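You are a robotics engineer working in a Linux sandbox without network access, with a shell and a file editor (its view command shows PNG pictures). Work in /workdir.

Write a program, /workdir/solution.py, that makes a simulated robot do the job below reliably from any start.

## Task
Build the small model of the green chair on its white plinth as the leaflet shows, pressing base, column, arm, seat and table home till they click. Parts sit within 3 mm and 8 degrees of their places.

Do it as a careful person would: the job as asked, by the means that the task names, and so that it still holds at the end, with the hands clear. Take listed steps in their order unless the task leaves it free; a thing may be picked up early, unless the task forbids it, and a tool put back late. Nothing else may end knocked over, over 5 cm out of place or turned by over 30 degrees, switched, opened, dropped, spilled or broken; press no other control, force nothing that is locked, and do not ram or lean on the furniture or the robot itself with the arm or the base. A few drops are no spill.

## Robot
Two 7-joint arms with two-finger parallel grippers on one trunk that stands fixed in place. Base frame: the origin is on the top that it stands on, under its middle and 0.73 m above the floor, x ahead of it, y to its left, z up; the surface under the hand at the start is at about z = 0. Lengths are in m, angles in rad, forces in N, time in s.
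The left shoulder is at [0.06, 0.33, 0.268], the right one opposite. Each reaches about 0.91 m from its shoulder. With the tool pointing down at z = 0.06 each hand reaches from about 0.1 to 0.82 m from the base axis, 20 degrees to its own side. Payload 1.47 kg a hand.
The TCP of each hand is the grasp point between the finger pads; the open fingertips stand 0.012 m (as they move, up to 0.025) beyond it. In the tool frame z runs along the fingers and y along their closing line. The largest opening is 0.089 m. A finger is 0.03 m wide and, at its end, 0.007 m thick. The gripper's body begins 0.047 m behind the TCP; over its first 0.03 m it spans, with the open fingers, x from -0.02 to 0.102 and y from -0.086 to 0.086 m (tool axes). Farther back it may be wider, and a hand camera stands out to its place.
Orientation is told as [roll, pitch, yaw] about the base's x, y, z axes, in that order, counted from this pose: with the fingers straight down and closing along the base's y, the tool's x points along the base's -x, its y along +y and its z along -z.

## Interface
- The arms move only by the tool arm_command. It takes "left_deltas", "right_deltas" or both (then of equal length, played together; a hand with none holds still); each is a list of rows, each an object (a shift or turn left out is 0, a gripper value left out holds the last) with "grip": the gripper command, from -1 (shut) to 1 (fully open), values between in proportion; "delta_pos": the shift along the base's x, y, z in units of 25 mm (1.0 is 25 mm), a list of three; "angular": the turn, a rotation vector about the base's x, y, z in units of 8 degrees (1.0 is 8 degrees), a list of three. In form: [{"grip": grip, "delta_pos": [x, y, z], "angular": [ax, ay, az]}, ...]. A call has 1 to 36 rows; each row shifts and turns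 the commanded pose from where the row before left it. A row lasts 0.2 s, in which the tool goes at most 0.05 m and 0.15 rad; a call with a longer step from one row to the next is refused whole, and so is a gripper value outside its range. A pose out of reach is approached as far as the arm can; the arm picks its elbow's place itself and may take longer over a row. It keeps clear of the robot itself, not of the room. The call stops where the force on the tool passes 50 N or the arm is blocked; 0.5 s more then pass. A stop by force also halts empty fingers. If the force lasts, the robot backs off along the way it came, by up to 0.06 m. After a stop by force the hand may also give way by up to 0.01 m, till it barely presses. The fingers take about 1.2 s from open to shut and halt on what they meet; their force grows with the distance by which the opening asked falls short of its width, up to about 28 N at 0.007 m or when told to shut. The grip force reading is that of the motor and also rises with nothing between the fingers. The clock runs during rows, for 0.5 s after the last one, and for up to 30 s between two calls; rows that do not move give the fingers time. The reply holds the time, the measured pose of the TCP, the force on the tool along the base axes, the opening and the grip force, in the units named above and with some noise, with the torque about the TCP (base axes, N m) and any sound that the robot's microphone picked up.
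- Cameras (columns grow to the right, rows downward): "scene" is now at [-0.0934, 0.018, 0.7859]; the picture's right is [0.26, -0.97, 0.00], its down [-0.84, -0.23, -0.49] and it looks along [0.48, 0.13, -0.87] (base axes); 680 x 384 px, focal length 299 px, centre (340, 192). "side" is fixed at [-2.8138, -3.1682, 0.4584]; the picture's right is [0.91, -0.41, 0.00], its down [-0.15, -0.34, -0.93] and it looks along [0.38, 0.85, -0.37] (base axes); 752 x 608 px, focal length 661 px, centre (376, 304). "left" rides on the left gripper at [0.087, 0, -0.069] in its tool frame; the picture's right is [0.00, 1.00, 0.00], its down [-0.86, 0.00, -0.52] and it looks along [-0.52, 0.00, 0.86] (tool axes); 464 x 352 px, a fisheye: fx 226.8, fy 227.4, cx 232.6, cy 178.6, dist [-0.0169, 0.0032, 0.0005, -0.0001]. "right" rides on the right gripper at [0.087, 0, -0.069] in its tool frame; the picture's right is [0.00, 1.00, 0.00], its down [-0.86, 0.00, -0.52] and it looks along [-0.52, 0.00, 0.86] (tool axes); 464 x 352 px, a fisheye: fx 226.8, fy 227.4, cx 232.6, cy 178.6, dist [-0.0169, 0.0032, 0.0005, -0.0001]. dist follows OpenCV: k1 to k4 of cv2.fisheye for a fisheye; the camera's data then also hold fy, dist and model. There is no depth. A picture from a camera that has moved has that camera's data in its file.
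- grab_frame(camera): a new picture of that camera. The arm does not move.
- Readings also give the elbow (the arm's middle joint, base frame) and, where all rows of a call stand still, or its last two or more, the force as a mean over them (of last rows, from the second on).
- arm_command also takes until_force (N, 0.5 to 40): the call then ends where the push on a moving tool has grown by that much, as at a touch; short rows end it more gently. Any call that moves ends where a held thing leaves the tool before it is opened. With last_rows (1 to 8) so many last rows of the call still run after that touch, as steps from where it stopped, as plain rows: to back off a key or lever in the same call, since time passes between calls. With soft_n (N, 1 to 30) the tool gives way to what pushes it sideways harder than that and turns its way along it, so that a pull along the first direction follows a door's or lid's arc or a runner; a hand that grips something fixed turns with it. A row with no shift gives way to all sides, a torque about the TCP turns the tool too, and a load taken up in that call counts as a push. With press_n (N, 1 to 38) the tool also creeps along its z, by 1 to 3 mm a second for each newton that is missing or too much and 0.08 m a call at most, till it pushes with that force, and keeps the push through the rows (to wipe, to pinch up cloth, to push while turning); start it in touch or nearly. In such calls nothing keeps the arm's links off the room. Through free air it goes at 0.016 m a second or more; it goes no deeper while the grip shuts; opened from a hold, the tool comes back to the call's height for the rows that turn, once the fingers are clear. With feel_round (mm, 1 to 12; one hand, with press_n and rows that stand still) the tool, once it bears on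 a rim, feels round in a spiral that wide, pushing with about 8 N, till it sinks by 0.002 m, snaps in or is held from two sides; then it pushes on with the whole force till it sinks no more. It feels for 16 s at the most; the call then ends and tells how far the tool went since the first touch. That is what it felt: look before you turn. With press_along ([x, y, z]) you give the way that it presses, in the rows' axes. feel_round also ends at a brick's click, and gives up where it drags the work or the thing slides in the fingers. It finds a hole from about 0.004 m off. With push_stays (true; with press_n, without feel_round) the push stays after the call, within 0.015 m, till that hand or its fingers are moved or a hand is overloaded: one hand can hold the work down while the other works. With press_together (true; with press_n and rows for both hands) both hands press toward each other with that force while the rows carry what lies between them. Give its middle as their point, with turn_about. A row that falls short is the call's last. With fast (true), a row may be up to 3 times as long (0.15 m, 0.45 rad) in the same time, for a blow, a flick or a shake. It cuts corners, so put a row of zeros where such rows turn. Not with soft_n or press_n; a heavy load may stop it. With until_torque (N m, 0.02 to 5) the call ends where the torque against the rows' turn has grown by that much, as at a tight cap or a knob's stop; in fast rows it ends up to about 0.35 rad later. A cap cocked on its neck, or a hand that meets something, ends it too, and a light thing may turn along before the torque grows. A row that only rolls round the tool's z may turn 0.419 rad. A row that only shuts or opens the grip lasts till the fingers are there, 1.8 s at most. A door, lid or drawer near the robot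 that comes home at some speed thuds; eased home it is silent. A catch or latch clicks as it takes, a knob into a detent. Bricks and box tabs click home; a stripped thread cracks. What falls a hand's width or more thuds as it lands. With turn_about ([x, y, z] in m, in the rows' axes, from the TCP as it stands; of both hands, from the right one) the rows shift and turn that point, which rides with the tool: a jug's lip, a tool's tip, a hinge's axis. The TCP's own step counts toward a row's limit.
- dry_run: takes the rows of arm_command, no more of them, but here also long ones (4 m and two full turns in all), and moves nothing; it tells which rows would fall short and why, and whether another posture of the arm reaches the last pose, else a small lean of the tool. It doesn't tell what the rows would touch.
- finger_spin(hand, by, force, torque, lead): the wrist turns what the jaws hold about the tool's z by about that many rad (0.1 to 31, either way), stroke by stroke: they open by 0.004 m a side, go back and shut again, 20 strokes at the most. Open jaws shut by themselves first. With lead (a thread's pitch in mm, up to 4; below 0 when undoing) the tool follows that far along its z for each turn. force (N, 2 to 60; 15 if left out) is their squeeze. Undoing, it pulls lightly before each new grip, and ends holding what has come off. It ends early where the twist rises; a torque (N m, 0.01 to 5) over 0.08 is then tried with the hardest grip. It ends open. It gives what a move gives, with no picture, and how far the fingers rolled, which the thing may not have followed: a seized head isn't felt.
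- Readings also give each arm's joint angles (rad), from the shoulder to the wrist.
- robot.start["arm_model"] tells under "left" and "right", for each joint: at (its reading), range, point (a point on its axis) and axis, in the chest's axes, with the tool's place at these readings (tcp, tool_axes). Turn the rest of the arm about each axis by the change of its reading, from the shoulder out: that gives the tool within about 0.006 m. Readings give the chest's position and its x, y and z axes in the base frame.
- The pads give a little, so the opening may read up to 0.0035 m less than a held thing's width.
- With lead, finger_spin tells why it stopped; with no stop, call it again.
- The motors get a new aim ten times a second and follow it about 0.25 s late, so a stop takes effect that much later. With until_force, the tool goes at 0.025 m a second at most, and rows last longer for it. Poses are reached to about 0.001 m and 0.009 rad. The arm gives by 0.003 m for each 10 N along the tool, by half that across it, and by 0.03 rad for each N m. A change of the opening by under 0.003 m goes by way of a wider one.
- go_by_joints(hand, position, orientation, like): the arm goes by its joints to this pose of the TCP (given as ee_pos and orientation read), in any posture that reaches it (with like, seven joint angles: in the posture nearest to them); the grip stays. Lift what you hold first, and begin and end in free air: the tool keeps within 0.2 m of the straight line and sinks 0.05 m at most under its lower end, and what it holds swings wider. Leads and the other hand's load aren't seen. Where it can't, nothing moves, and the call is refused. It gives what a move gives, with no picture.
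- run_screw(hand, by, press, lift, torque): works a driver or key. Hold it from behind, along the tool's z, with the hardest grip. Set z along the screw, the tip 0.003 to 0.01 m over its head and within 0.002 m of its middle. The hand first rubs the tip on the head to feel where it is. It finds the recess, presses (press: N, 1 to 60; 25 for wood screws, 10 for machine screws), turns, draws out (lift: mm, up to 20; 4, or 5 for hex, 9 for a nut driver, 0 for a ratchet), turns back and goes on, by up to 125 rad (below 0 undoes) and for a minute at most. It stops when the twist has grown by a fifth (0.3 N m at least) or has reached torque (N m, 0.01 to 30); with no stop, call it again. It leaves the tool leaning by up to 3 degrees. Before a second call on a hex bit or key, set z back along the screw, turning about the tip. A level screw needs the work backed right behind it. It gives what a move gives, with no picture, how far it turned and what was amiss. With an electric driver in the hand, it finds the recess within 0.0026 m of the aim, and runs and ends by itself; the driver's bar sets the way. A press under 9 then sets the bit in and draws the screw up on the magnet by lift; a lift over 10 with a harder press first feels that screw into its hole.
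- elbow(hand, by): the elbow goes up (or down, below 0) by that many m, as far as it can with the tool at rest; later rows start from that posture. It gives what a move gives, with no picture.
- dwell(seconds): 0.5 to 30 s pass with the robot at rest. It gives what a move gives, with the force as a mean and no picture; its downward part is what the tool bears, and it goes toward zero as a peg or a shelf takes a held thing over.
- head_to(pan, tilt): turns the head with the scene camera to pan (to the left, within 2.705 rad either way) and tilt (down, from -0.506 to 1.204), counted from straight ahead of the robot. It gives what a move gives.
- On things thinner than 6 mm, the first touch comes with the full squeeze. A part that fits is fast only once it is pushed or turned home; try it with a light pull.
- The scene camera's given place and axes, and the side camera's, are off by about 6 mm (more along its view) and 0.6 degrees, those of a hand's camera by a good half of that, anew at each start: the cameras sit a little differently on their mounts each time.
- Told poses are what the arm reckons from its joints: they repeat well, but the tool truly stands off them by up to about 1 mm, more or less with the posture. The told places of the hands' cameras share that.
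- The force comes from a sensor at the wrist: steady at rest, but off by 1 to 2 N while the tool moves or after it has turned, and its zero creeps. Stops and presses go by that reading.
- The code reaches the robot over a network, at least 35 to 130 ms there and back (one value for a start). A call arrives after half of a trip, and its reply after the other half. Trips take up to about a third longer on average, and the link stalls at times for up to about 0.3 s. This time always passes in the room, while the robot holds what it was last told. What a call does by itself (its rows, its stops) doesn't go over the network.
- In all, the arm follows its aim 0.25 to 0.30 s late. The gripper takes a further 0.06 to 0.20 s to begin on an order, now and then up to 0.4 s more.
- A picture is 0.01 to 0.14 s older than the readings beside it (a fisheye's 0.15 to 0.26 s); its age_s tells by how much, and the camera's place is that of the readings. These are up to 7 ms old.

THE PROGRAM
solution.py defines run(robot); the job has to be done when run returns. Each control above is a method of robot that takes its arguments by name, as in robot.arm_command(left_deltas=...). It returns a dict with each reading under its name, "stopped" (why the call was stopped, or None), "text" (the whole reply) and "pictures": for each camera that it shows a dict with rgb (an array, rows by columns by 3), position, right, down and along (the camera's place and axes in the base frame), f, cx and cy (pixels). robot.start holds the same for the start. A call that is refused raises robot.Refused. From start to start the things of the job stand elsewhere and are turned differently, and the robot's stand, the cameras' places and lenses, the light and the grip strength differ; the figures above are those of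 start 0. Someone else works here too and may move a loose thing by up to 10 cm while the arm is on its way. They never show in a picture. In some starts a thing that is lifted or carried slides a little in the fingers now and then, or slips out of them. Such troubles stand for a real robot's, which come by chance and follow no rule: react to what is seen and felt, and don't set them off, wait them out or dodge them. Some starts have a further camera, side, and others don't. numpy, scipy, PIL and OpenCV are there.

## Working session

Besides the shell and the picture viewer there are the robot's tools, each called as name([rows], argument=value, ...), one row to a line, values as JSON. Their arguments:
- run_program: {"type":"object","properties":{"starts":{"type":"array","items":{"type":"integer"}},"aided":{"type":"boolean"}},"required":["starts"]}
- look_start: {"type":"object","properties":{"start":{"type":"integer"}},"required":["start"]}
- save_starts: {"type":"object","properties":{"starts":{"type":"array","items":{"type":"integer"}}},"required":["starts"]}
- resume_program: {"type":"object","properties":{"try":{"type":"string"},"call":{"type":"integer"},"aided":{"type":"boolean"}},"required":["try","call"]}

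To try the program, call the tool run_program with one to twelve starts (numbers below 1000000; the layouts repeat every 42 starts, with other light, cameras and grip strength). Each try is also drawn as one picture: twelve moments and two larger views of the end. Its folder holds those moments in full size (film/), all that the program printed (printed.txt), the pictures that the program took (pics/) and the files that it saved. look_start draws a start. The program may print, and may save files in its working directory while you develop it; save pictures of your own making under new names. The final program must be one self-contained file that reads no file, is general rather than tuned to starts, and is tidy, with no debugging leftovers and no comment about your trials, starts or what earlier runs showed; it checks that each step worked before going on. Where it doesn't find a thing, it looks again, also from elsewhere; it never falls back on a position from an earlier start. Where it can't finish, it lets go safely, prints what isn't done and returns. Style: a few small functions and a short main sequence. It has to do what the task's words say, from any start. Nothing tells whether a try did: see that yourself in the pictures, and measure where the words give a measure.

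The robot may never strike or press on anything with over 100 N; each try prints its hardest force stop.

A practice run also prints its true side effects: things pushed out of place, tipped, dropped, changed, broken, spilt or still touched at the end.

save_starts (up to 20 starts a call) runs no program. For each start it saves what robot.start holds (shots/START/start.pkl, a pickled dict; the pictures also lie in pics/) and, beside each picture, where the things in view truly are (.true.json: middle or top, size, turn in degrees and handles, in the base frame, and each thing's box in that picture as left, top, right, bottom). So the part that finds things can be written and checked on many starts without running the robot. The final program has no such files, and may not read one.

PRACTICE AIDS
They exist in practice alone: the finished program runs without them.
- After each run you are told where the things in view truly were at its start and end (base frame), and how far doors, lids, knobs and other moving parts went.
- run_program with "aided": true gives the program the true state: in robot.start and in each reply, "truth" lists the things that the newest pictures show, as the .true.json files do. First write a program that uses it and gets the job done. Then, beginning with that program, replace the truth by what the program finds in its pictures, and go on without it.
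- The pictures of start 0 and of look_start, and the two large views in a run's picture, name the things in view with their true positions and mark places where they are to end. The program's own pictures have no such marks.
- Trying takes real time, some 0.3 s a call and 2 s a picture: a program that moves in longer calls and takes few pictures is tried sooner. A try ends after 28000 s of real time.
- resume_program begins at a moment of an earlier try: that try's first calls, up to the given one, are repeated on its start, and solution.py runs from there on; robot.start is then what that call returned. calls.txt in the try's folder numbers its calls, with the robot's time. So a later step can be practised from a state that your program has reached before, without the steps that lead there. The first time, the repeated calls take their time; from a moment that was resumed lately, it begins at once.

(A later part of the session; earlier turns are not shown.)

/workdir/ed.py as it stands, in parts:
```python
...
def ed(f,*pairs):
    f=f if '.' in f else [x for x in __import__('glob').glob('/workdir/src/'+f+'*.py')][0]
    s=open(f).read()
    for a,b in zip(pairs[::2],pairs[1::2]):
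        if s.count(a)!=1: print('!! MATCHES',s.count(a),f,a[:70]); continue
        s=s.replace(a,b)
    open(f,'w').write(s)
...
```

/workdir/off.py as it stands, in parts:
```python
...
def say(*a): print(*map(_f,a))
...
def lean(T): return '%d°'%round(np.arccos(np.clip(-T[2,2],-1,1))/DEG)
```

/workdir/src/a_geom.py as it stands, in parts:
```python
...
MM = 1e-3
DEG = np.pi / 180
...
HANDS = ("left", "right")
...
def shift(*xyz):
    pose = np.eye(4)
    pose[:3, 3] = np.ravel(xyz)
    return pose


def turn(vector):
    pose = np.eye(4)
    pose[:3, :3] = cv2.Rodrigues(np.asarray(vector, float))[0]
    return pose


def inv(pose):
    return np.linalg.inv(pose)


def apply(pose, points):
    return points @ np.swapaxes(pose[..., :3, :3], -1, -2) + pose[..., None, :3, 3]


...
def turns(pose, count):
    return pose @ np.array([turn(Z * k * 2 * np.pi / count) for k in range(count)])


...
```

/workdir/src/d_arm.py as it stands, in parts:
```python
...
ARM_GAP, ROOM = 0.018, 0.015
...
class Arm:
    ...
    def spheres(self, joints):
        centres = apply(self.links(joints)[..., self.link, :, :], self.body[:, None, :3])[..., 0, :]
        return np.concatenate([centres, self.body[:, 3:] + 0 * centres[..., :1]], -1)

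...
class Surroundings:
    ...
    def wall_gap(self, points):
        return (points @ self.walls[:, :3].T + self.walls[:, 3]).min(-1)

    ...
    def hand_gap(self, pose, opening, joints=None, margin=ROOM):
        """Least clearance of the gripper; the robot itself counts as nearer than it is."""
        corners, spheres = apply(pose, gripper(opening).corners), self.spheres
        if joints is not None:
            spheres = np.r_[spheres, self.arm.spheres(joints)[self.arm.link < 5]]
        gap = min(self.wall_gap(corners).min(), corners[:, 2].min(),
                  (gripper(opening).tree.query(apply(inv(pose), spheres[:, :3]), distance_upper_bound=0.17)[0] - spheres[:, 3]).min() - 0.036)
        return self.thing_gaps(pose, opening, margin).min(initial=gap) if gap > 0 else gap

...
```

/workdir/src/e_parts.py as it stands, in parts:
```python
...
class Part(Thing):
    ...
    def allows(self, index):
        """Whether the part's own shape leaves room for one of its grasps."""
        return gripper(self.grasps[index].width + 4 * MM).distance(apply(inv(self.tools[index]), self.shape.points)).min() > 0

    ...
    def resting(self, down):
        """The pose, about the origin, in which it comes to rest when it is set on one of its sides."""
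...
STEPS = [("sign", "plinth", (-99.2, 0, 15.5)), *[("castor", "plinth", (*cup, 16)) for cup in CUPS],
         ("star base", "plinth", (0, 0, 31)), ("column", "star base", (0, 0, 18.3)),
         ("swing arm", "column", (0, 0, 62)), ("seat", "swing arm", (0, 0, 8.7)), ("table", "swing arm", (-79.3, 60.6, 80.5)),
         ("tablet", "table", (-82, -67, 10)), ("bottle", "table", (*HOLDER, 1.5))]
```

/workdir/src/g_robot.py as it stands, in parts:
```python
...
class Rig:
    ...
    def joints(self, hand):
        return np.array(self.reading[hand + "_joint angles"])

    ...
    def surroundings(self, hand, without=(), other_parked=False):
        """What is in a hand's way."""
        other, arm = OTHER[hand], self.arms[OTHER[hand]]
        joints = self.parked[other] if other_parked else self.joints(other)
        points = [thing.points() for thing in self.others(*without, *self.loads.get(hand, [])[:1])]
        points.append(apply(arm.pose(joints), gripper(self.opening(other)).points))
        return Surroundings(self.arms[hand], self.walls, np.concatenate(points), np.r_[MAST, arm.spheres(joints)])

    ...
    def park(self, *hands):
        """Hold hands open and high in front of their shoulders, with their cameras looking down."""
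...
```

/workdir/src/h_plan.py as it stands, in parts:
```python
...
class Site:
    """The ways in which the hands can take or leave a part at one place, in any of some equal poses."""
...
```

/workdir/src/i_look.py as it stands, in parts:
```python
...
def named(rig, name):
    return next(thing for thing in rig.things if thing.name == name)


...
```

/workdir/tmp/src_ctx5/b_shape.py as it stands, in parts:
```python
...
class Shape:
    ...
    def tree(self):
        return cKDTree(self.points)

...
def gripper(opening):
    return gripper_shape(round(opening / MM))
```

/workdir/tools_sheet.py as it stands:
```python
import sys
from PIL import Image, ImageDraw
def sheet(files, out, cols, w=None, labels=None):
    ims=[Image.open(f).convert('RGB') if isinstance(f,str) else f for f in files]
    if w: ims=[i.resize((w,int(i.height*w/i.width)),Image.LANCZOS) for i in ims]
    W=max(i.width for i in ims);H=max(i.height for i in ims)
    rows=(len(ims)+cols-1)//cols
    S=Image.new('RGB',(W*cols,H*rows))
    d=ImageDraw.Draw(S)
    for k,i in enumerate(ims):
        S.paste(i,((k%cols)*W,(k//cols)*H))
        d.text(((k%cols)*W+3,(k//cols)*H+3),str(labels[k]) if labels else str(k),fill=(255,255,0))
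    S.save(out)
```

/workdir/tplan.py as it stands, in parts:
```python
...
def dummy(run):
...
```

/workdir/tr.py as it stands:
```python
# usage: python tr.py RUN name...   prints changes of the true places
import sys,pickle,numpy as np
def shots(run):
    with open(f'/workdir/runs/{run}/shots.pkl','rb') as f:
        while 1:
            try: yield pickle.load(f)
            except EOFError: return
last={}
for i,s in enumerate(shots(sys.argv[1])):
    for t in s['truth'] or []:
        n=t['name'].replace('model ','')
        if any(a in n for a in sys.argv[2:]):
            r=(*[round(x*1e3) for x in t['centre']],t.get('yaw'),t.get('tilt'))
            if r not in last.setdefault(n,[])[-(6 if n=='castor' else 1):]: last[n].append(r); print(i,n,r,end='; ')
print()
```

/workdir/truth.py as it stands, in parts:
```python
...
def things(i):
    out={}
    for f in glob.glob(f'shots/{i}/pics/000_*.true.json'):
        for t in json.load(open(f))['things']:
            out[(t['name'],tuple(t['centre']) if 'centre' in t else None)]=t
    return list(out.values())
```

```bash
cd /workdir && cat src/j_job.py; cat dev.py; cat mk.sh; cat lg.sh; cat tmp/t.py
```

```text
# ---------------------------------------------------------------- taking and placing

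def approach(rig, hand, pose, start):
    """Go the last stretch to a pose, slowly at its end; tells whether the hand met something."""
    near = pose + (start - pose) * min(1, 0.012 / norm((start - pose)[:3, 3]))
    return rig.slide(hand, near, 0.005, until_force=5) or rig.slide(hand, pose, 0.0015, until_force=4)


def release(rig, hand, station):
    rig.loads.pop(hand, None)
    rig.grip(hand, max(station.opening, rig.opening(hand) + SPARE / 2))
    rig.slide(hand, behind(rig.aim[hand]), until_force=10)


def take(rig, part, move):
    hand, grasp, tool = move.hand, move.grasp, move.take.tool
    rig.park(*HANDS)
    rig.grip(hand, move.take.opening)
    if not rig.travel(hand, [behind(tool)], move.take.joints):
        raise Failed(f"there is no way to the {part.name}")
    still_there = agreement(part, part.pose, [rig.picture(hand)], rig.others(part))
    log("pregrasp", still_there, vs_truth(rig, part))
    if still_there < 0.3:
        raise Failed(f"the {part.name} has moved")
    if approach(rig, hand, tool, behind(tool)) and distance(rig.pose(hand), tool) > 3 * MM:
        log("met at", inv(tool) @ rig.pose(hand))
        rig.slide(hand, behind(tool))
        raise Failed(f"something is in the way to the {part.name}")
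    if grasp.propped:
        rig.nudge(hand, -Z * 0.005, 0.5 * MM, until_force=1.5)
    width = rig.grip(hand, 0)
    log("width", width, grasp.width)
    if not 0.6 * grasp.width < width < grasp.width + 1.5 * MM:
        release(rig, hand, move.take)
        raise Failed(f"the fingers did not close on the {part.name} as they should")
    rig.loads[hand] = part, inv(move.take.part) @ rig.aim[hand]
    if rig.nudge(hand, Z * LIFT, until_force=12):
        release(rig, hand, move.take)
        raise Failed(f"the {part.name} does not come free")


def measure_grasp(rig, hand, further):
    """See how the part lies in the fingers, with the hand's own camera and in some further views from the other."""
    views = look(rig, rig.loads[hand][0], further, taken=[rig.picture(hand)])
    part, grasp = rig.loads[hand]
    tool, others = rig.aim[hand], rig.others(part)
    part.pose = fit(part, tool @ inv(grasp), views, others, (12, 8, 5, 3, 2, 2), (0.003, 0.5 * MM, 0.0015, 0.02, 0.1, 0.01), tool[:3, :3])
    log("in hand", agreement(part, tool @ inv(grasp), views, others), agreement(part, part.pose, views, others), grasp @ inv(tool) @ part.pose)
    log("   vs truth", vs_truth(rig, part), "parent", *[(fit(p, p.pose, views, rig.others(p), (3, 2), (MM, 1e-6)) - p.pose)[:3, 3] / MM for p in [part.parent] if p])
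    rig.loads[hand] = part, inv(part.pose) @ tool
    return rig.loads[hand][1]


def press_home(rig, hand, part, tool, drop):
    """Press a part down, harder each time, feeling for its hole while it stands high; tells whether it is home."""
    def height():
        return (rig.pose(hand) - tool)[2, 3]

    for force in (3, 5, 8) if part.clicks else (2,):
        feel = {"feel_round": 4} if height() > 2.5 * MM + max(drop, 0) else {}
        if (force == 3 or not rig.clicks) if part.clicks else feel:
            rig.call("arm_command", **{hand + "_deltas": [{}] * 8}, press_n=force, press_along=[0, 0, -1], **feel)
            rig.aim[hand] = rig.pose(hand)
            log("pressed", force, feel, (rig.pose(hand) - tool)[:3, 3] / MM, rig.force(hand), rig.reading["stopped"])
    return rig.clicks > 0 if part.clicks else height() < 3.7 * MM + max(drop, 0)


def leave(rig, part, move, final):
    hand, station, depth = move.hand, move.leave, part.depth * final
    if not rig.travel(hand, [above(station.tool)], station.joints):
        raise Failed(f"there is no way to carry the {part.name}")
    for _ in range(3):
        tool, rig.clicks = station.part @ measure_grasp(rig, hand, 2 * final), 0
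        if not rig.slide(hand, above(tool, max(depth, station.drop) + 0.004), 0.005, until_force=5):
            rig.slide(hand, above(tool, -1.5 * MM), MM, until_force=3)
        log("lowered", (rig.pose(hand) - tool)[:3, 3] / MM, rig.force(hand))
        if not final or press_home(rig, hand, part, tool, station.drop):
            return release(rig, hand, station)
        rig.nudge(hand, Z * (above(tool) - rig.aim[hand])[2, 3])
    raise Failed(f"the {part.name} does not go into its place")


def put_back(rig, move):
    """Lower what the hand still holds where it came from, or else straight down, and let it go."""
    if move.hand in rig.loads:
        rig.park(OTHER[move.hand])
        rig.travel(move.hand, [above(move.take.tool)], move.take.joints)
        rig.nudge(move.hand, -Z * rig.loads[move.hand][0].points()[:, 2].min(), 0.003, until_force=3)
        release(rig, move.hand, move.take)


def sits(part):
    """Whether a part is within 3 mm and 8 degrees of its place."""
    angle = norm(rotvec(inv(part.pose) @ turns(part.target, part.looks if part.looks < ROUND else 180))).min()
    log("sits?", part.name, (part.pose - part.target)[:3, 3] / MM, angle / DEG)
    return norm((part.pose - part.target)[:3, 3]) < 3 * MM and angle < 8 * DEG


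def check(rig, part, views):
    """Whether views show a part in its place."""
    if part.name == "castor":
        return stem_stands(part.target, views)
    others = rig.others(part)
    part.pose = fit(part, part.pose, views, others, doubt=(0.004, 0.02))
    part.sure = agreement(part, part.pose, views, others)
    log("check", part.sure, vs_truth(rig, part))
    return sits(part) and part.sure > 0.3


def inspect(rig, part):
    """Look whether a part is in its place, and look again if it seems not to be."""
    return any(len(views := look(rig, part, count, heights=STEEP if part.name == "castor" else LOW)) and check(rig, part, views)
               for count in ((1, 2) if part.name == "castor" else (2, 4)))


# ---------------------------------------------------------------- the job

def carry(rig, part, aside=False):
    """Find a part and bring it into the model, or a step nearer to that, or out of the way; tells whether it is in."""
    rig.park(*HANDS)
    locate(rig, part)
    move, final = plan(rig, part, aside)
    if move is None:
        return make_room(rig, part)
    log("move", part.name, final, move.cost, move.hand, "take", move.take.cost, lean(move.take.tool), "leave", move.leave.cost, lean(move.leave.tool), move.leave.drop, move.grasp.pose, move.leave.part)
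    try:
        take(rig, part, move)
        leave(rig, part, move, final)
    finally:
        put_back(rig, move)
    part.pose = move.leave.part
    return final and (inspect(rig, part) or part.clicks)


def make_room(rig, part):
    """For a part that no hand can grasp, set aside the neighbour that is in the way."""
    near = [other for other in rig.others(part) if other in loose_parts(rig) and gap_from_above(part.points(), other) < 0.1]
    for other in sorted(near, key=lambda other: gap_from_above(part.points(), other)):
        if graspable(rig, part, part.pose, other) and graspable(rig, other, other.pose):
            return carry(rig, other, aside=True)
    raise Failed(f"no hand can grasp the {part.name}")


def gap_from_above(points, other):
    return cKDTree(points[:, :2]).query(other.points()[:, :2])[0].min()


def clear_site(rig, part):
    """Set aside the parts that lie on the plinth, and those that the table is going to hide from the hands."""
    top = apply(rig.things[0].pose, lattice((-0.102, -0.1, 0), (0.094, 0.1, 0), CELL).reshape(-1, 3))
    for other in loose_parts(rig):
        if other.pose is not None and (other is not part or part.name == "castor"):
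            hidden = part.name == "table" and gap_from_above(apply(part.target, part.shape.points), other) < 0.09
            if gap_from_above(top, other) < CELL or hidden and rig.model.distance(other.points()).min() < 0:
                carry(rig, other, aside=True)


def build_in(rig, step):
    name, parent, place = step
    target = rig.things[0].pose.copy()
    target[:3, 3] = apply(named(rig, parent).pose, np.multiply([place], MM))
    for attempt in range(10):
        part = max((part for part in loose_parts(rig) if part.name == name), key=lambda part: part.sure - 0.2 * part.failures)
        part.target, part.parent = target, named(rig, parent)
        try:
            clear_site(rig, part)
            if carry(rig, part):
                rig.built[step] = part
                return
        except Failed as reason:
            log("FAILED", reason)
            part.failures += 1
            if part.failures > MAXFAIL or rig.bumps > 3:
                raise
    raise Failed(f"the {name} does not sit in its place")


def build(rig, steps):
    for step in steps:
        if step not in rig.built:
            build_in(rig, step)


def review(rig, names):
    """Look whether parts that merely stand in the model have stayed in their places."""
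    rig.park(*HANDS)
    rig.built = {step: part for step, part in rig.built.items() if part.name not in names or inspect(rig, part)}


def run(robot):
    rig = Rig(robot)
    try:
        survey(rig)
        build(rig, STEPS[:6])
        review(rig, ["sign", "castor"])
        build(rig, STEPS)
        review(rig, ["sign", "tablet", "bottle"])
        build(rig, STEPS)
    except Failed as reason:
        print(f"Stopped, as {reason}. Not built in:", ", ".join(step[0] for step in STEPS if step not in rig.built))
    with contextlib.suppress(Failed):
        rig.park(*HANDS)


# ---------------------------------------------------------------- development aids (stripped from the final file)
import pickle, time, os
cv2.setNumThreads(1)
_T0=time.time(); _LOG=open('log.txt','w'); _SHOTS=open('shots.pkl','wb'); _N=[0,0]; _CALLS=open('moves.txt','w')
def _f(x):
    if isinstance(x,np.ndarray) and x.shape==(4,4): return '<%s %s>'%(np.round(x[:3,3]*1e3,1).tolist(),np.round(rotvec(x)/DEG,1).tolist())
    if isinstance(x,np.ndarray): return str(np.round(x,3).tolist())
    if isinstance(x,(float,np.floating)): return '%.4g'%x
    return str(x)
def log(*a): print('[%4.0f c%d p%d]'%(time.time()-_T0,*_N),*map(_f,a),file=_LOG,flush=True)
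_call,_view=Rig.call,Rig.view
def _dcall(s,control,**k):
    q0=s.joints(k['hand']) if control=='go_by_joints' else None
    _N[0]+=1; r=_call(s,control,**k)
    if q0 is not None and abs(s.joints(k['hand'])-k['like']).max()>.4: log('POSTURE OFF',k['hand'],q0,np.array(k['like']),s.joints(k['hand']))
    if r and 'until_force' not in k and 'press_n' not in k: log('STOPPED',control,r)
    h=k.get('hand') or ('left' if 'left_deltas' in k else 'right'); print(_N[0],control,h,_f(s.pose(h)),_f(s.force(h)),'w%.1f'%(s.opening(h)*1e3),{x:y for x,y in k.items() if x in('until_force','press_n','feel_round')},r or '',file=_CALLS,flush=True)
    if s.reading.get('heard'): log('heard',s.reading['heard'])
    return r
def _dview(s,hand,picture):
    pickle.dump(dict(hand=hand,pic=picture,truth=_TR[0],read={k:v for k,v in s.reading.items() if k not in('pictures','truth')}),_SHOTS); _SHOTS.flush()
    v=_view(s,hand,picture); v.n=_N[1]; _N[1]+=1; s.truth=_TR[0] or []; return v
Rig.call,Rig.view=_dcall,_dview
_TR=[None]
class _Proxy:
    def __init__(s,r): s.r=r
    def __getattr__(s,k): return getattr(s.r,k)
    def grab_frame(s,camera):
        r=s.r.grab_frame(camera=camera); _N[0]+=1; _TR[0]=r.get('truth'); return r
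_build,_survey=build_in,survey
def _state(rig): return dict(things=rig.things,cameras=rig.cameras,walls=rig.walls,parked=rig.parked,model=rig.model)
class _P(pickle.Pickler):
    def persistent_id(s,o): return o.__name__ if isinstance(o,type) and globals().get(o.__name__) is o and o.__name__ in('Thing','Part','Shape','Camera','Grasp','View') else None
class _U(pickle.Unpickler):
    def persistent_load(s,n): return globals()[n]
_STEP=[0]
def build_in(rig,*a):
    k=STEPS.index(a[0])
    log('=== STEP',k,a[0][0],'cpu',time.process_time()); _P(open(f'state{k}.pkl','wb')).dump([(t.name,t.pose,t.shape if t.tone is None else None,{x:getattr(t,x) for x in('sure','target') if hasattr(t,x)}|{'step':[STEPS.index(s) for s,p in rig.built.items() if p is t]}) for t in rig.things]+[{x:y for x,y in _state(rig).items() if x!='things'}])
    if k>=UNTIL: raise Failed('dev stop')
    return _build(rig,*a)
def restore(rig,run,k):
    *T,d=_U(open(f'/workdir/runs/{run}/state{k}.pkl','rb')).load(); rig.__dict__.update(d)
    fresh=[Thing("plinth", plinth_shape(), "white")]+fixtures()+kit(); rig.things=[]
    for name,pose,shape,extra in T:
        t=Thing(name,shape,None) if shape else fresh.pop([f.name for f in fresh].index(name)); t.pose=pose; t.__dict__.update(extra); rig.things.append(t); rig.built.update({STEPS[k]:t for k in t.step})
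def survey(rig):
    if not RESUME: return _survey(rig)
    restore(rig,*RESUME)
if RESUME:
    def _init(s,robot,_i=Rig.__init__):
        st=robot.start; s0=pickle.load(open('/workdir/shots/0/start.pkl','rb'))
        if 'left_ee_pos' not in st: st.update(robot.dwell(seconds=.5))
        st['pictures']=s0['pictures']; st.setdefault('arm_model',s0['arm_model']); st.setdefault('chest position',s0['chest position']); _i(s,robot)
    Rig.__init__=_init
_run=run
def run(robot):
    try: _run(_Proxy(robot))
    except Exception:
        import traceback; log(traceback.format_exc()); print(traceback.format_exc()[-600:])
    log('END cpu',time.process_time())
def lean(T): return '%d°'%round(np.arccos(np.clip(-T[2,2],-1,1))/DEG)
def vs_truth(rig,part):
    c=[t for t in rig.truth if t['name'].endswith(part.name)]
    if not c: return '-'
    c=min(c,key=lambda c:norm(c['centre']-part.middle())); P=min(turns(part.pose,part.folds),key=lambda P:norm(c['centre']-part.middle(P)))
    return '%s t%d/%d'%(np.round((part.middle(P)-c['centre'])*1e3,1).tolist(),np.arccos(np.clip(P[2,2],-1,1))/DEG,c.get('tilt',0))
MAXFAIL=2
# usage: sh mk.sh [UNTIL] [RUN STEP]
( cat src/*.py; echo; echo "UNTIL=${1:-99}"; if [ -n "$2" ]; then echo "RESUME=('$2',$3)"; else echo "RESUME=None"; fi; cat dev.py ) > solution.py
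python -c "import ast;ast.parse(open('solution.py').read())"
# usage: sh lg.sh RUN FROMSTEP [N]
sed -n "/=== STEP $2 /,\$p" runs/$1/log.txt | grep -vE "  marks|no route|refused${X:+|$X}" | sed -E "s/^\[ *([0-9]+) c([0-9]+) p([0-9]+)\]/c\2 p\3/; s/, / /g; s/stopped in row [0-9]+ \(.*hand\): //; s/\{'feel_round': 4\}/F/; s/( [0-9.]+ [0-9.-]+ <[^>]*>) [0-9.-]+ [0-9.-]+ <.*/\1/; s/([0-9]\.[0-9][0-9])[0-9]+/\1/g; s/it sank and bears.*/sank/" | cut -c1-${W:-150} | head -${3:-50}
import sys; sys.path.insert(0,'/workdir')
from tplan import *
VERBOSE[0]=1
rig=dummy('024_start10'); rig.park(*HANDS); print(rig.parked.keys(),rig.n)
for i in list(range(46))+[51]:
    st=pickle.load(open(f'shots/{i}/start.pkl','rb')); rig.reading.update({k:v for k,v in st.items() if k!='pictures'}); rig.parked={}; rig.things=[]; rig.n=0; rig.moved='right'
    ceiling, leftmost = [0, 0, 1, -0.18], max(rig.arms["left"].points[0, 1] + 0.15, rig.pose("left")[1, 3] + 0.09)
    rig.walls = np.array([[-1, 0, 0, 0.64], [0, -1, 0, leftmost], ceiling]); t=time.time()
    s=[rig.surroundings(h).slack(rig.joints(h),.089,[])[:2]*1e3 for h in HANDS]; p=[rig.pose(h)[:3,3] for h in HANDS]
    rig.park(*HANDS)
    if len(rig.parked)<2 or rig.n>5 or i<2: say(i,len(rig.parked),rig.n,time.time()-t,*s,*p)
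```

```bash
cd /workdir && cat ed.py && cat tplan.py
```

```text
import sys
def ed(f,*pairs):
    f=f if '.' in f else [x for x in __import__('glob').glob('/workdir/src/'+f+'*.py')][0]
    s=open(f).read()
    for a,b in zip(pairs[::2],pairs[1::2]):
        if s.count(a)!=1: print('!! MATCHES',s.count(a),f,a[:70]); continue
        s=s.replace(a,b)
    open(f,'w').write(s)
def cut(f,a,b,new):
    f=f if '.' in f else __import__('glob').glob('/workdir/src/'+f+'*.py')[0]
    s=open(f).read(); i=s.index(a); j=s.index(b,i) if b else len(s); open(f,'w').write(s[:i]+new+s[j:])
# offline: plan all steps for surveyed layouts with a kinematic dummy (no pictures)
from off import *
import off
from off import _f
G=off.__dict__; VERBOSE[0]='-v' in sys.argv
def dummy(run):
    rig,_=load(run,[]); rig.reading=dict(rig.reading)
    if os.path.exists(f'runs/{run}/state0.pkl'): rig,_=state(run,0); rig.reading=dict(rig.reading); rig.parked={}
    else:
        *T,rig.walls=pickle.load(open(f'tmp/{run}.found','rb')); fresh=[Thing("plinth", plinth_shape(), "white")]+fixtures()+kit()
        for name,pose,c in T:
            t=Thing(name,Shape([c],spacing=8),None) if c is not None else fresh.pop([f.name for f in fresh].index(name)); t.pose=pose; t.sure=.8; rig.things.append(t)
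        low,high=bench_box(rig,0)
        rig.things.append(Thing("unseen", Shape([box((200, 750), (-300, -20), (0, 190))], spacing=15), None, shift(Y * low[1])))
        rig.model = Thing("model", Shape([box((-300, 125), (-125, 140), (0, 240))]), None, rig.things[0].pose)
    def setq(h,q):
        T=rig.arms[h].pose(q); rig.reading.update({h+'_ee_pos':T[:3,3],h+'_orientation':Rotation.from_matrix(T[:3,:3]*[-1,1,-1]).as_euler('xyz'),h+'_joint angles':q}); rig.aim[h]=T
        for hh,(p,g) in rig.loads.items(): p.pose=rig.pose(hh)@inv(g)
    def swing(h,q): setq(h,q); rig.n+=1; return True
    def slide(h,pose,*a,**k):
        Q=rig.arms[h].postures(pose,0); setq(h,Q[norm(Q-rig.joints(h)).argmin()]); rig.clicks+=1; return False
    def grip(h,w): rig.reading[h+'_grip_width']=w or rig.want; return w or rig.want
    def picture(h): return types.SimpleNamespace(eye=(rig.pose(h)@CAMERA)[:3,3])
    rig.swing,rig.slide,rig.grip,rig.picture,rig.n=swing,slide,grip,picture,0
    return rig
OUT=[]
def locate(rig,part):
    n=len(look(rig,part,3))
    if n<3: OUT.append(f'({n} views)')
def measure_grasp(rig,hand,k):
    n=len(look(rig,rig.loads[hand][0],k,taken=[rig.picture(hand)]))
    if n<2 and k: OUT.append(f'({rig.loads[hand][0].name[:4]} own)')
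    return rig.loads[hand][1]
_plan=plan
def plan(rig,part,aside=False):
    t=time.time(); m,f=_plan(rig,part,aside); rig.want=m and m.grasp.width
    if not(m and f and m.cost<2.5 and time.time()-t<8): OUT.append(part.name+('' if f else '*' if aside else '~')+(' %.1f%s %s/%s t%d'%(m.cost,m.hand[0],lean(m.take.tool),lean(m.leave.tool),np.arccos(m.leave.part[2,2])/DEG) if m else ' NONE')+' %ds'%(time.time()-t))
    return m,f
_log=log
def log(*a):
    _log(*a)
    if a[0] in('FAILED','no route'): OUT.append(f'[{a[0]} {a[1]}]')
G.update(locate=locate,measure_grasp=measure_grasp,plan=plan,log=log,agreement=lambda *a:1,vs_truth=lambda *a:'',press_home=lambda *a:True,check=lambda *a:True,MAXFAIL=2)
if __name__=='__main__':
  for run in [a for a in sys.argv[1:] if a!='-v'] or SURVEYS:
    rig=dummy(run); OUT.clear(); t0=time.time()
    try:
        build(rig,STEPS)
    except Failed as e: OUT.append('STOP '+str(e))
    print(run,'%ds %d swings:'%(time.time()-t0,rig.n),' | '.join(OUT),flush=True)
```

```bash
cd /workdir && python - <<'E'
from ed import *
ed('d','''        gap = min(self.wall_gap(corners).min(), corners[:, 2].min(),
                  (gripper(opening).tree.query(apply(inv(pose), spheres[:, :3]), distance_upper_bound=0.17)[0] - spheres[:, 3]).min() - 0.036)
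''','''        ranges = gripper(opening).tree.query(apply(inv(pose), spheres[:, :3]), distance_upper_bound=0.17)[0] - spheres[:, 3]
        gap = min(self.wall_gap(corners).min(), corners[:, 2].min(), (ranges.min() - 0.036) * margin / ROOM)
''')
ed('g','joints = self.parked[other] if other_parked else self.joints(other)','joints = self.parked[other] if other_parked and other in self.parked else self.joints(other)')
ed('tmp/t.py','VERBOSE[0]=1','VERBOSE[0]=0')
E
cat off.py | head -40; OMP_NUM_THREADS=1 timeout 500 python tmp/t.py 2>&1 | head -30
```

```text
import pickle, numpy as np, cv2, sys, time, types, glob, os
from PIL import Image
from tools_sheet import sheet
def _f(x):
    if isinstance(x,np.ndarray) and x.shape==(4,4): return '<%s %s>'%(np.round(x[:3,3]*1e3,1).tolist(),np.round(rotvec(x)/DEG,1).tolist())
    if isinstance(x,np.ndarray): return str(np.round(x,3).tolist())
    if isinstance(x,(float,np.floating)): return '%.4g'%x
    return str(x)
VERBOSE=[0]
def log(*a):
    if VERBOSE[0]: print(*map(_f,a))
def say(*a): print(*map(_f,a))
for f in sorted(glob.glob('/workdir/src/*.py')): exec(compile(open(f).read(),f,'exec'))
np.set_printoptions(precision=2,suppress=True,linewidth=200)
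def shots(run):
    out=[]
    with open(f'/workdir/runs/{run}/shots.pkl','rb') as f:
        while 1:
            try: out.append(pickle.load(f))
            except EOFError: return out
def pin_y(run):
    i=int(run.split('start')[1])%42
    return .104+{25:50,9:400,**{k:100 for k in (2,3,6,13,22,34,37)},**{k:200 for k in (30,31,41)}}.get(i,0)/1e3
def load(run,idx=None):
    S=shots(run); r0=dict(S[0]['read']); r0.setdefault('arm_model',pickle.load(open('/workdir/shots/0/start.pkl','rb'))['arm_model'])
    r0['pictures']={**pickle.load(open('/workdir/shots/0/start.pkl','rb'))['pictures'],**({s['hand']:s['pic'] for s in S[:2]} if S[0]['hand']!=S[1]['hand'] else {})}
    rig=Rig(types.SimpleNamespace(start=r0)); V=[]
    for i,s in enumerate(S):
        if idx is not None and i not in idx: continue
        rig.reading=s['read']; v=rig.view(s['hand'],s['pic']); v.raw=s['pic']['rgb']; v.s=s; v.n=i; V.append(v)
    if os.path.exists(f'/workdir/tmp/{run}.mount'):
        for h,m in pickle.load(open(f'/workdir/tmp/{run}.mount','rb')).items(): rig.cameras[h].mount=m
    return rig,V
def truths(V):
    out=[]
    for v in V[::-1]:
        for t in v.s['truth'] or []:
            if not any(o['name']==t['name'] and norm(np.subtract(o['centre'],t['centre']))<(.012 if 'castor' in t['name'] or 'marker' in t['name'] else .2) for o in out): out.append(t)
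    return out
def overlay(v,thing,pose,size=300,others=(),zoom=1.15):
dict_keys(['right', 'left']) 3
0 2 3 0.105 [22.0, 6.535] [22.0, 25.0] [0.369, 0.387, 0.323] [0.462, 0.019, 0.272]
1 2 2 0.1689 [22.0, 25.0] [22.0, 25.0] [0.436, 0.33, 0.314] [0.38, -0.092, 0.289]
```

```bash
cd /workdir && ls runs | tail -40 | tr '\n' ' '; grep -n "SURVEYS" off.py | head -3; (OMP_NUM_THREADS=1 timeout 550 python tplan.py 040_start1 040_start3 > tmp/p1.txt 2>&1 &); OMP_NUM_THREADS=1 timeout 550 python tplan.py 040_start10 040_start25 2>&1 | head -20 | cut -c1-900; sleep 20; cut -c1-900 tmp/p1.txt | head
```

```text
016_start0 017_start0 018_start0 019_start0 020_start0 021_start0 022_start0 023_start0 024_start10 024_start24 024_start5 024_start9 025_start13 025_start15 025_start21 025_start23 025_start25 025_start30 025_start36 025_start39 025_start48 025_start75 026_start0 027_start0 028_start0 029_start0 030_start0 031_start0 032_start0 033_start0 034_start0 035_start0 036_start0 037_start0 038_start0 039_start9 040_start1 040_start10 040_start25 040_start3 47:SURVEYS=[os.path.basename(p) for p in sorted(glob.glob('/workdir/runs/02[45]_*'))]
040_start10 160s 218 swings: swing arm* 5.0r 12°/13° t87 4s | (cast own) | [no route right] | [no route left] | [no route left] | (cast own) | (cast own) | castor~ 41.9r 10°/5° t103 13s | castor~ 41.8r 5°/26° t103 13s | castor~ 42.2l 13°/19° t103 8s | castor~ 41.4r 13°/19° t103 11s | castor~ 42.8r 17°/20° t103 14s | castor~ 41.9r 13°/13° t103 8s | castor~ 41.2r 13°/8° t103 8s | castor~ 42.4r 5°/5° t103 12s | castor~ 42.1r 14°/17° t103 6s | castor~ 41.4l 12°/5° t103 7s | STOP the castor does not sit in its place
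040_start25 368s 314 swings: seat* 4.4r 24°/34° t15 3s | bottle* 4.5r 23°/4° t89 1s | [no route left] | [no route left] | (cast own) | (cast own) | (cast own) | castor NONE 6s | table NONE 2s | castor* 6.5l 0°/14° t103 10s | castor NONE 8s | table NONE 2s | star base* 1.8l 0°/0° t0 3s | castor NONE 5s | table NONE 2s | tablet* 1.7l 0°/0° t0 1s | castor NONE 10s | table NONE 3s | star base* 2.1l 0°/0° t0 3s | castor NONE 8s | table NONE 3s | star base* 2.1l 0°/0° t0 3s | castor NONE 6s | table NONE 2s | seat NONE 4s | table NONE 3s | seat NONE 3s | table NONE 3s | seat NONE 3s | table NONE 2s | seat NONE 2s | table NONE 4s | seat NONE 3s | table NONE 2s | seat* 4.7r 34°/34° t15 3s | castor~ 45.5r 31°/5° t103 14s | castor~ 41.7l 5°/5° t103 19s | (2 views) | castor~ 43.2l 5°/12° t103 8s | castor~ 42.1l 13°/13° t103 16s | STOP the castor does not sit in its place
040_start1 246s 254 swings: seat* 4.5l 38°/34° t15 4s | [no route right] | (cast own) | castor NONE 5s | [FAILED no hand can grasp the castor] | castor 3.8r 56°/40° t0 8s | [no route right] | [no route right] | [no route right] | [no route right] | castor NONE 6s | table* 41.3l 1°/4° t4 10s | castor~ 42.7l 0°/14° t103 20s | castor~ 41.2l 5°/5° t103 14s | castor~ 41.5l 14°/14° t103 17s | castor~ 41.2l 5°/5° t103 20s | castor~ 41.1l 8°/8° t103 15s | castor~ 41.5l 8°/13° t103 10s | castor~ 41.7l 12°/12° t103 17s | castor~ 42.5l 12°/5° t103 9s | [no route left] | [no route left] | [no route left] | castor~ 42.5l 12°/12° t103 6s | STOP the castor does not sit in its place
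040_start3 76s 263 swings: (cast own) | [no route left] | swing arm~ 4.7l 15°/15° t0 1s | seat~ 6.0r 56°/54° t15 1s | bottle* 1.5r 1°/0° t0 3s
```

```bash
cd /workdir && cat why.py; cat show.py; sed -n 40,80p off.py
```

```text
# usage: python why.py RUN:part[:n]   which constraint blocks the take
from tplan import *
def stage(r,tool,w):
    c=apply(tool,gripper(w).corners)
    if c[:,2].min()<.0005: return 0,'bench',c[:,2].min()
    if r.wall_gap(c).min()<.0005: return 1,'wall',r.wall_gap(c).min()
    g=r.thing_gaps(tool,w).min(initial=1)
    if g<.0005: return 2,'things',g
    g=r.hand_gap(tool,w)
    if g<.0005: return 3,'robot',g
    Q=r.arm.postures(tool)
    if not len(Q): return 4,'ik',0
    a=r.arm_gap(Q)
    if a.max()<ARM_GAP: return 5,'arm',a.max()
    if not list(r.postures(tool,w)): return 6,'own',max(r.hand_gap(tool,w,q) for q in Q)
    if not working_posture(r,tool,w): return 7,'ends',min(r.hand_gap(e,w) for e in (behind(tool),above(tool)))
    return 8,'OK',0
if __name__=='__main__':
  for a in sys.argv[1:]:
    run,name,*n=a.split(':'); rig=dummy(run); rig.park(*HANDS); ps=[t for t in rig.things if t.name.startswith(name) and (name!='table' or t.name=='table')]
    p=ps[int(n[0])] if n else ps[0]; order=[s[0] for s in STEPS]
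    rig.things=[t for t in rig.things if t.name not in order[:order.index(p.name)]]
    for h in HANDS:
        r=rig.surroundings(h,[p],True); R=collections.defaultdict(list); S=Site({'left':r},p,turns(p.pose,p.looks))
        for i,g in enumerate(p.grasps):
          if np.isfinite(S.costs[i]).any() and p.allows(i):
            for pose in turns(p.pose,p.looks): k,nm,v=stage(r,pose@g.pose,g.width+SPARE/2); R[k,nm].append(v)
        print(a,h,', '.join('%s %d (%.0f)'%(k[1],len(v),max(v)*1e3) for k,v in sorted(R.items())))
# usage: python show.py RUN:part[:n] ...  -> tmp/a.png, two best survey views with overlay
from tplan import *
ims=[]
for a in sys.argv[1:]:
    run,name,*n=a.split(':'); rig=dummy(run); _,V=load(run,range(24)); ps=[t for t in rig.things if t.name.startswith(name) and (name!='table' or t.name=='table')]
    if os.path.exists(f'runs/{run}/state0.pkl'):
        for v in V: v.camera=rig.cameras[v.s['hand']]
    p=ps[int(n[0])] if n else ps[0]; m=p.middle(); say(a,p.pose,'tilt',np.arccos(p.pose[2,2])/DEG)
    vs=sorted(V,key=lambda v:norm(v.eye-m)/(v.shows(p.points())+.01))[:2]
    for v in vs: ims.append(overlay(v,p,p.pose,270,zoom=1.2+.04/p.shape.radius).rotate(180))
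sheet(ims,'tmp/a.png',6)
def overlay(v,thing,pose,size=300,others=(),zoom=1.15):
    p,o,e,c=outline_errors(thing,pose,v,2,others); uv=v.project(apply(pose,thing.shape.corners))
    m=(uv.min(0)+uv.max(0))/2; k=size/(np.ptp(uv,axis=0).max()*zoom+8)
    im=cv2.warpAffine(v.raw,np.array([[k,0,size/2-k*m[0]],[0,k,size/2-k*m[1]]]),(size,size),flags=cv2.INTER_CUBIC)
    im=(255*(im/max(np.percentile(im,99),1)).clip(0,1)**.75).astype(np.uint8)
    for q,ee,cc in zip((v.project(p)-m)*k+size/2,e,c): cv2.circle(im,q.round().astype(int),1,(0,255,0) if abs(ee)<1 and cc>.4 else (255,0,0),-1)
    return Image.fromarray(im)
SURVEYS=[os.path.basename(p) for p in sorted(glob.glob('/workdir/runs/02[45]_*'))]
class _U(pickle.Unpickler):
    def persistent_load(s,n): return globals()[n]
def state(run,k,idx=()):
    S=shots(run); rig,_=load(run,[]); *T,d=_U(open(f'/workdir/runs/{run}/state{k}.pkl','rb')).load(); rig.__dict__.update(d)
    fresh=[Thing("plinth", plinth_shape(), "white")]+fixtures()+kit(); rig.things=[]; V={}
    for name,pose,shape,extra in T:
        t=Thing(name,shape,None) if shape else fresh.pop([f.name for f in fresh].index(name)); t.pose=pose; t.__dict__.update(extra); rig.things.append(t); rig.built.update({STEPS[k]:t for k in extra.get('step',[])})
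    for i in idx:
        s=S[i]; rig.reading=s['read']; v=rig.view(s['hand'],s['pic']); v.raw=s['pic']['rgb']; v.s=s; v.n=i; V[i]=v
    return rig,V
def P(x,y,z,*r): return shift(np.array([x,y,z])*MM)@turn(np.array(r or (0,0,0))*DEG)
def lean(T): return '%d°'%round(np.arccos(np.clip(-T[2,2],-1,1))/DEG)
```

```bash
cd /workdir && cat > tmp/t2.py <<'E'
import sys; sys.path.insert(0,'/workdir')
from tplan import *
rig=dummy(sys.argv[1]); rig.park(*HANDS)
for t in rig.things: say(t.name,t.pose,getattr(t,'sure',''))
say(rig.walls[:,3])
E
OMP_NUM_THREADS=1 python tmp/t2.py 040_start10 | head -30; python tr.py 040_start10 castor | head -12
```

```text
plinth <[408.8, 103.4, -0.0] [0.0, 0.0, -0.1]> 
leaflet <[530.0, 103.9, 0.0] [0.0, 0.0, 0.0]> 
parts board <[362.0, 347.9, 0.0] [0.0, 0.0, 0.0]> 
table rest <[268.0, -162.1, 0.0] [0.0, 0.0, 2.0]> 
strip <[228.0, 91.9, 0.0] [0.0, 0.0, -8.0]> 
seat <[430.3, 298.9, 13.1] [7.4, -10.0, 111.5]> 0.8722
table <[237.0, -268.1, 18.7] [0.4, 0.3, -178.9]> 0.7527
star base <[422.3, -125.3, -1.8] [0.0, -0.0, -74.6]> 0.893
sign <[218.1, -85.1, 12.0] [0.0, -0.0, 0.8]> 0.8428
tablet <[265.7, -84.6, 12.0] [-0.0, 0.0, 1.2]> 0.8775
bottle <[161.3, 41.4, -3.0] [-0.1, 1.8, -173.9]> 0.7987
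swing arm <[319.0, 291.6, 24.7] [83.9, -4.0, 76.7]> 0.9179
column <[324.0, 418.9, 12.0] [-0.0, 0.0, -0.0]> 0.7157
castor <[205.1, 157.0, 7.9] [-122.1, 10.6, 122.1]> 0.8288
castor <[186.1, 86.8, -0.0] [-0.0, -0.0, -0.0]> 0.8685
castor <[151.4, -17.7, -0.0] [-0.0, -0.0, -0.0]> 0.963
castor <[145.4, 95.2, -0.0] [-0.0, 0.0, 0.1]> 0.9488
castor <[172.9, 253.1, -0.0] [0.0, 0.0, -0.0]> 0.8831
clutter <[0.0, 0.0, 0.0] [0.0, 0.0, 0.0]> 
clutter <[0.0, 0.0, 0.0] [0.0, 0.0, 0.0]> 
clutter <[0.0, 0.0, 0.0] [0.0, 0.0, 0.0]> 
clutter <[0.0, 0.0, 0.0] [0.0, 0.0, 0.0]> 
clutter <[0.0, 0.0, 0.0] [0.0, 0.0, 0.0]> 
unseen <[-0.0, -346.1, -0.0] [0.0, 0.0, 0.0]> 
[0.735, 0.485]
4 castor (186, 87, 11, -77.0, 0); 4 castor (173, 253, 11, -65.0, 0); 4 castor (151, -18, 11, 165.0, 0); 4 castor (145, 95, 11, -154.0, 0); 4 castor (194, 159, 8, -96.0, 90); 5 castor strip (225, 91, 7, -98.0, 0); 47 castor (489, 103, 73, 164.0, 0); 48 castor (489, 104, 27, 162.0, 0); 49 castor (186, 87, 11, -77.0, 0); 49 castor (173, 253, 11, -65.0, 0); 120 castor (489, 104, 73, 131.0, 0); 122 castor (489, 104, 27, 172.0, 0); 122 castor (487, 104, 71, 131.0, 1); 122 castor (194, 159, 8, -96.0, 90); 125 castor (489, 104, 27, -178.0, 0); 125 castor (486, 101, 71, 131.0, 1); 126 castor (186, 87, 11, -77.0, 0); 128 castor (173, 253, 11, -65.0, 0); 128 castor (489, 105, 27, -168.0, 0); 128 castor (144, 94, 11, -155.0, 0); 128 castor (194, 159, 8, -96.0, 90); 199 castor (488, 104, 74, 104.0, 1); 200 castor (489, 102, 71, 104.0, 0); 200 castor (489, 104, 27, -166.0, 0); 201 castor (186, 87, 11, -77.0, 0); 201 castor (489, 103, 71, 104.0, 0); 201 castor (489, 105, 27, -162.0, 0); 201 castor (144, 94, 11, -155.0, 0); 201 castor (194, 159, 8, -96.0, 90); 202 castor (174, 252, 11, -76.0, 0); 202 castor (489, 105, 27, -161.0, 0);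 205 castor (186, 87, 11, -77.0, 0); 236 castor (489, 104, 72, -2.0, 0); 237 castor (490, 103, 71, -2.0, 0); 237 castor (489, 104, 27, -160.0, 0); 237 castor (144, 94, 11, -155.0, 0); 237 castor (194, 159, 8, -96.0, 90); 238 castor (491, 103, 71, 13.0, 0); 238 castor (174, 252, 11, -76.0, 0); 238 castor (489, 105, 27, -159.0, 0); 
```

```bash
cd /workdir && cat > tmp/t2.py <<'E'
import sys; sys.path.insert(0,'/workdir')
from why import *
rig=dummy('040_start10'); rig.park(*HANDS)
p=[t for t in rig.things if t.name=='castor'][0]
rig.things=[t for t in rig.things if t.name!='castor' or t is p]
named(rig,'sign').pose=rig.things[0].pose@shift(np.multiply(STEPS[0][2],MM))
rooms = {hand: rig.surroundings(hand, [p], other_parked=True) for hand in HANDS}
def desc(i):
    g=p.grasps[i]; return (round(g.width*1e3),int(lean(g.pose)[:-1]))
for k in range(5):
    p.target=rig.things[0].pose@shift(np.multiply(STEPS[1+k][2],MM))
    goal = Site(rooms, p, turns(p.target, p.folds), tuple(np.arange(-2 * MM, p.depth / 2, 2 * MM)))
    ok=collections.Counter(desc(i) for i in range(len(p.grasps)) if desc(i)[1]>=40 and np.isfinite(goal.costs[i]).any() and p.allows(i) and any(goal.station(h,i) for h in HANDS))
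    print(k,sorted(ok.items()))
for tilt in (90,103):
  for yaw in (0,90):
    pose=shift(.3,-.3,0)@turn(Z*yaw*DEG)@turn(Y*tilt*DEG); pose=shift(-Z*apply(pose,p.shape.corners)[:,2].min())@pose
    pose[:2,3]=(.45,-.02-.2)
    rig.things=[t for t in rig.things if t.name not in('star base','clutter')]
    rooms = {hand: rig.surroundings(hand, [p], other_parked=True) for hand in HANDS}
    S=Site(rooms,p,turns(pose,p.looks))
    ok=collections.Counter(desc(i) for i in range(len(p.grasps)) if desc(i)[1]<=60 and np.isfinite(S.costs[i]).any() and p.allows(i) and any(S.station(h,i) for h in HANDS))
    print(tilt,yaw,sorted(ok.items()))
say(p.resting(X),p.resting(-Z))
E
OMP_NUM_THREADS=1 python tmp/t2.py | head -30
```

```text
0 [((4, 40), 2), ((4, 50), 2), ((4, 60), 2), ((4, 70), 1), ((17, 40), 22), ((17, 50), 16), ((17, 60), 7), ((17, 70), 6)]
1 [((4, 40), 2), ((4, 50), 2), ((4, 60), 1), ((4, 70), 1), ((17, 40), 22), ((17, 50), 14), ((17, 60), 7)]
2 [((4, 40), 2), ((4, 50), 2), ((4, 60), 1), ((4, 70), 1), ((17, 40), 20), ((17, 50), 14), ((17, 60), 7), ((17, 70), 2)]
3 [((4, 40), 2), ((4, 50), 2), ((4, 60), 2), ((4, 70), 1), ((17, 40), 22), ((17, 50), 15), ((17, 60), 7), ((17, 70), 6)]
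4 [((4, 40), 2), ((4, 50), 2), ((4, 60), 2), ((4, 70), 1), ((17, 40), 20), ((17, 50), 16), ((17, 60), 7), ((17, 70), 6)]
90 0 [((17, 50), 16), ((17, 60), 18)]
90 90 [((4, 30), 2), ((17, 30), 8), ((17, 40), 8), ((17, 50), 16), ((17, 60), 18)]
103 0 []
103 90 [((17, 40), 5), ((17, 50), 7), ((17, 60), 16)]
<[-8.5, 1.7, 9.7] [20.2, 101.4, 0.0]> <[-0.0, 0.0, 0.0] [0.0, 0.0, 0.0]>
```

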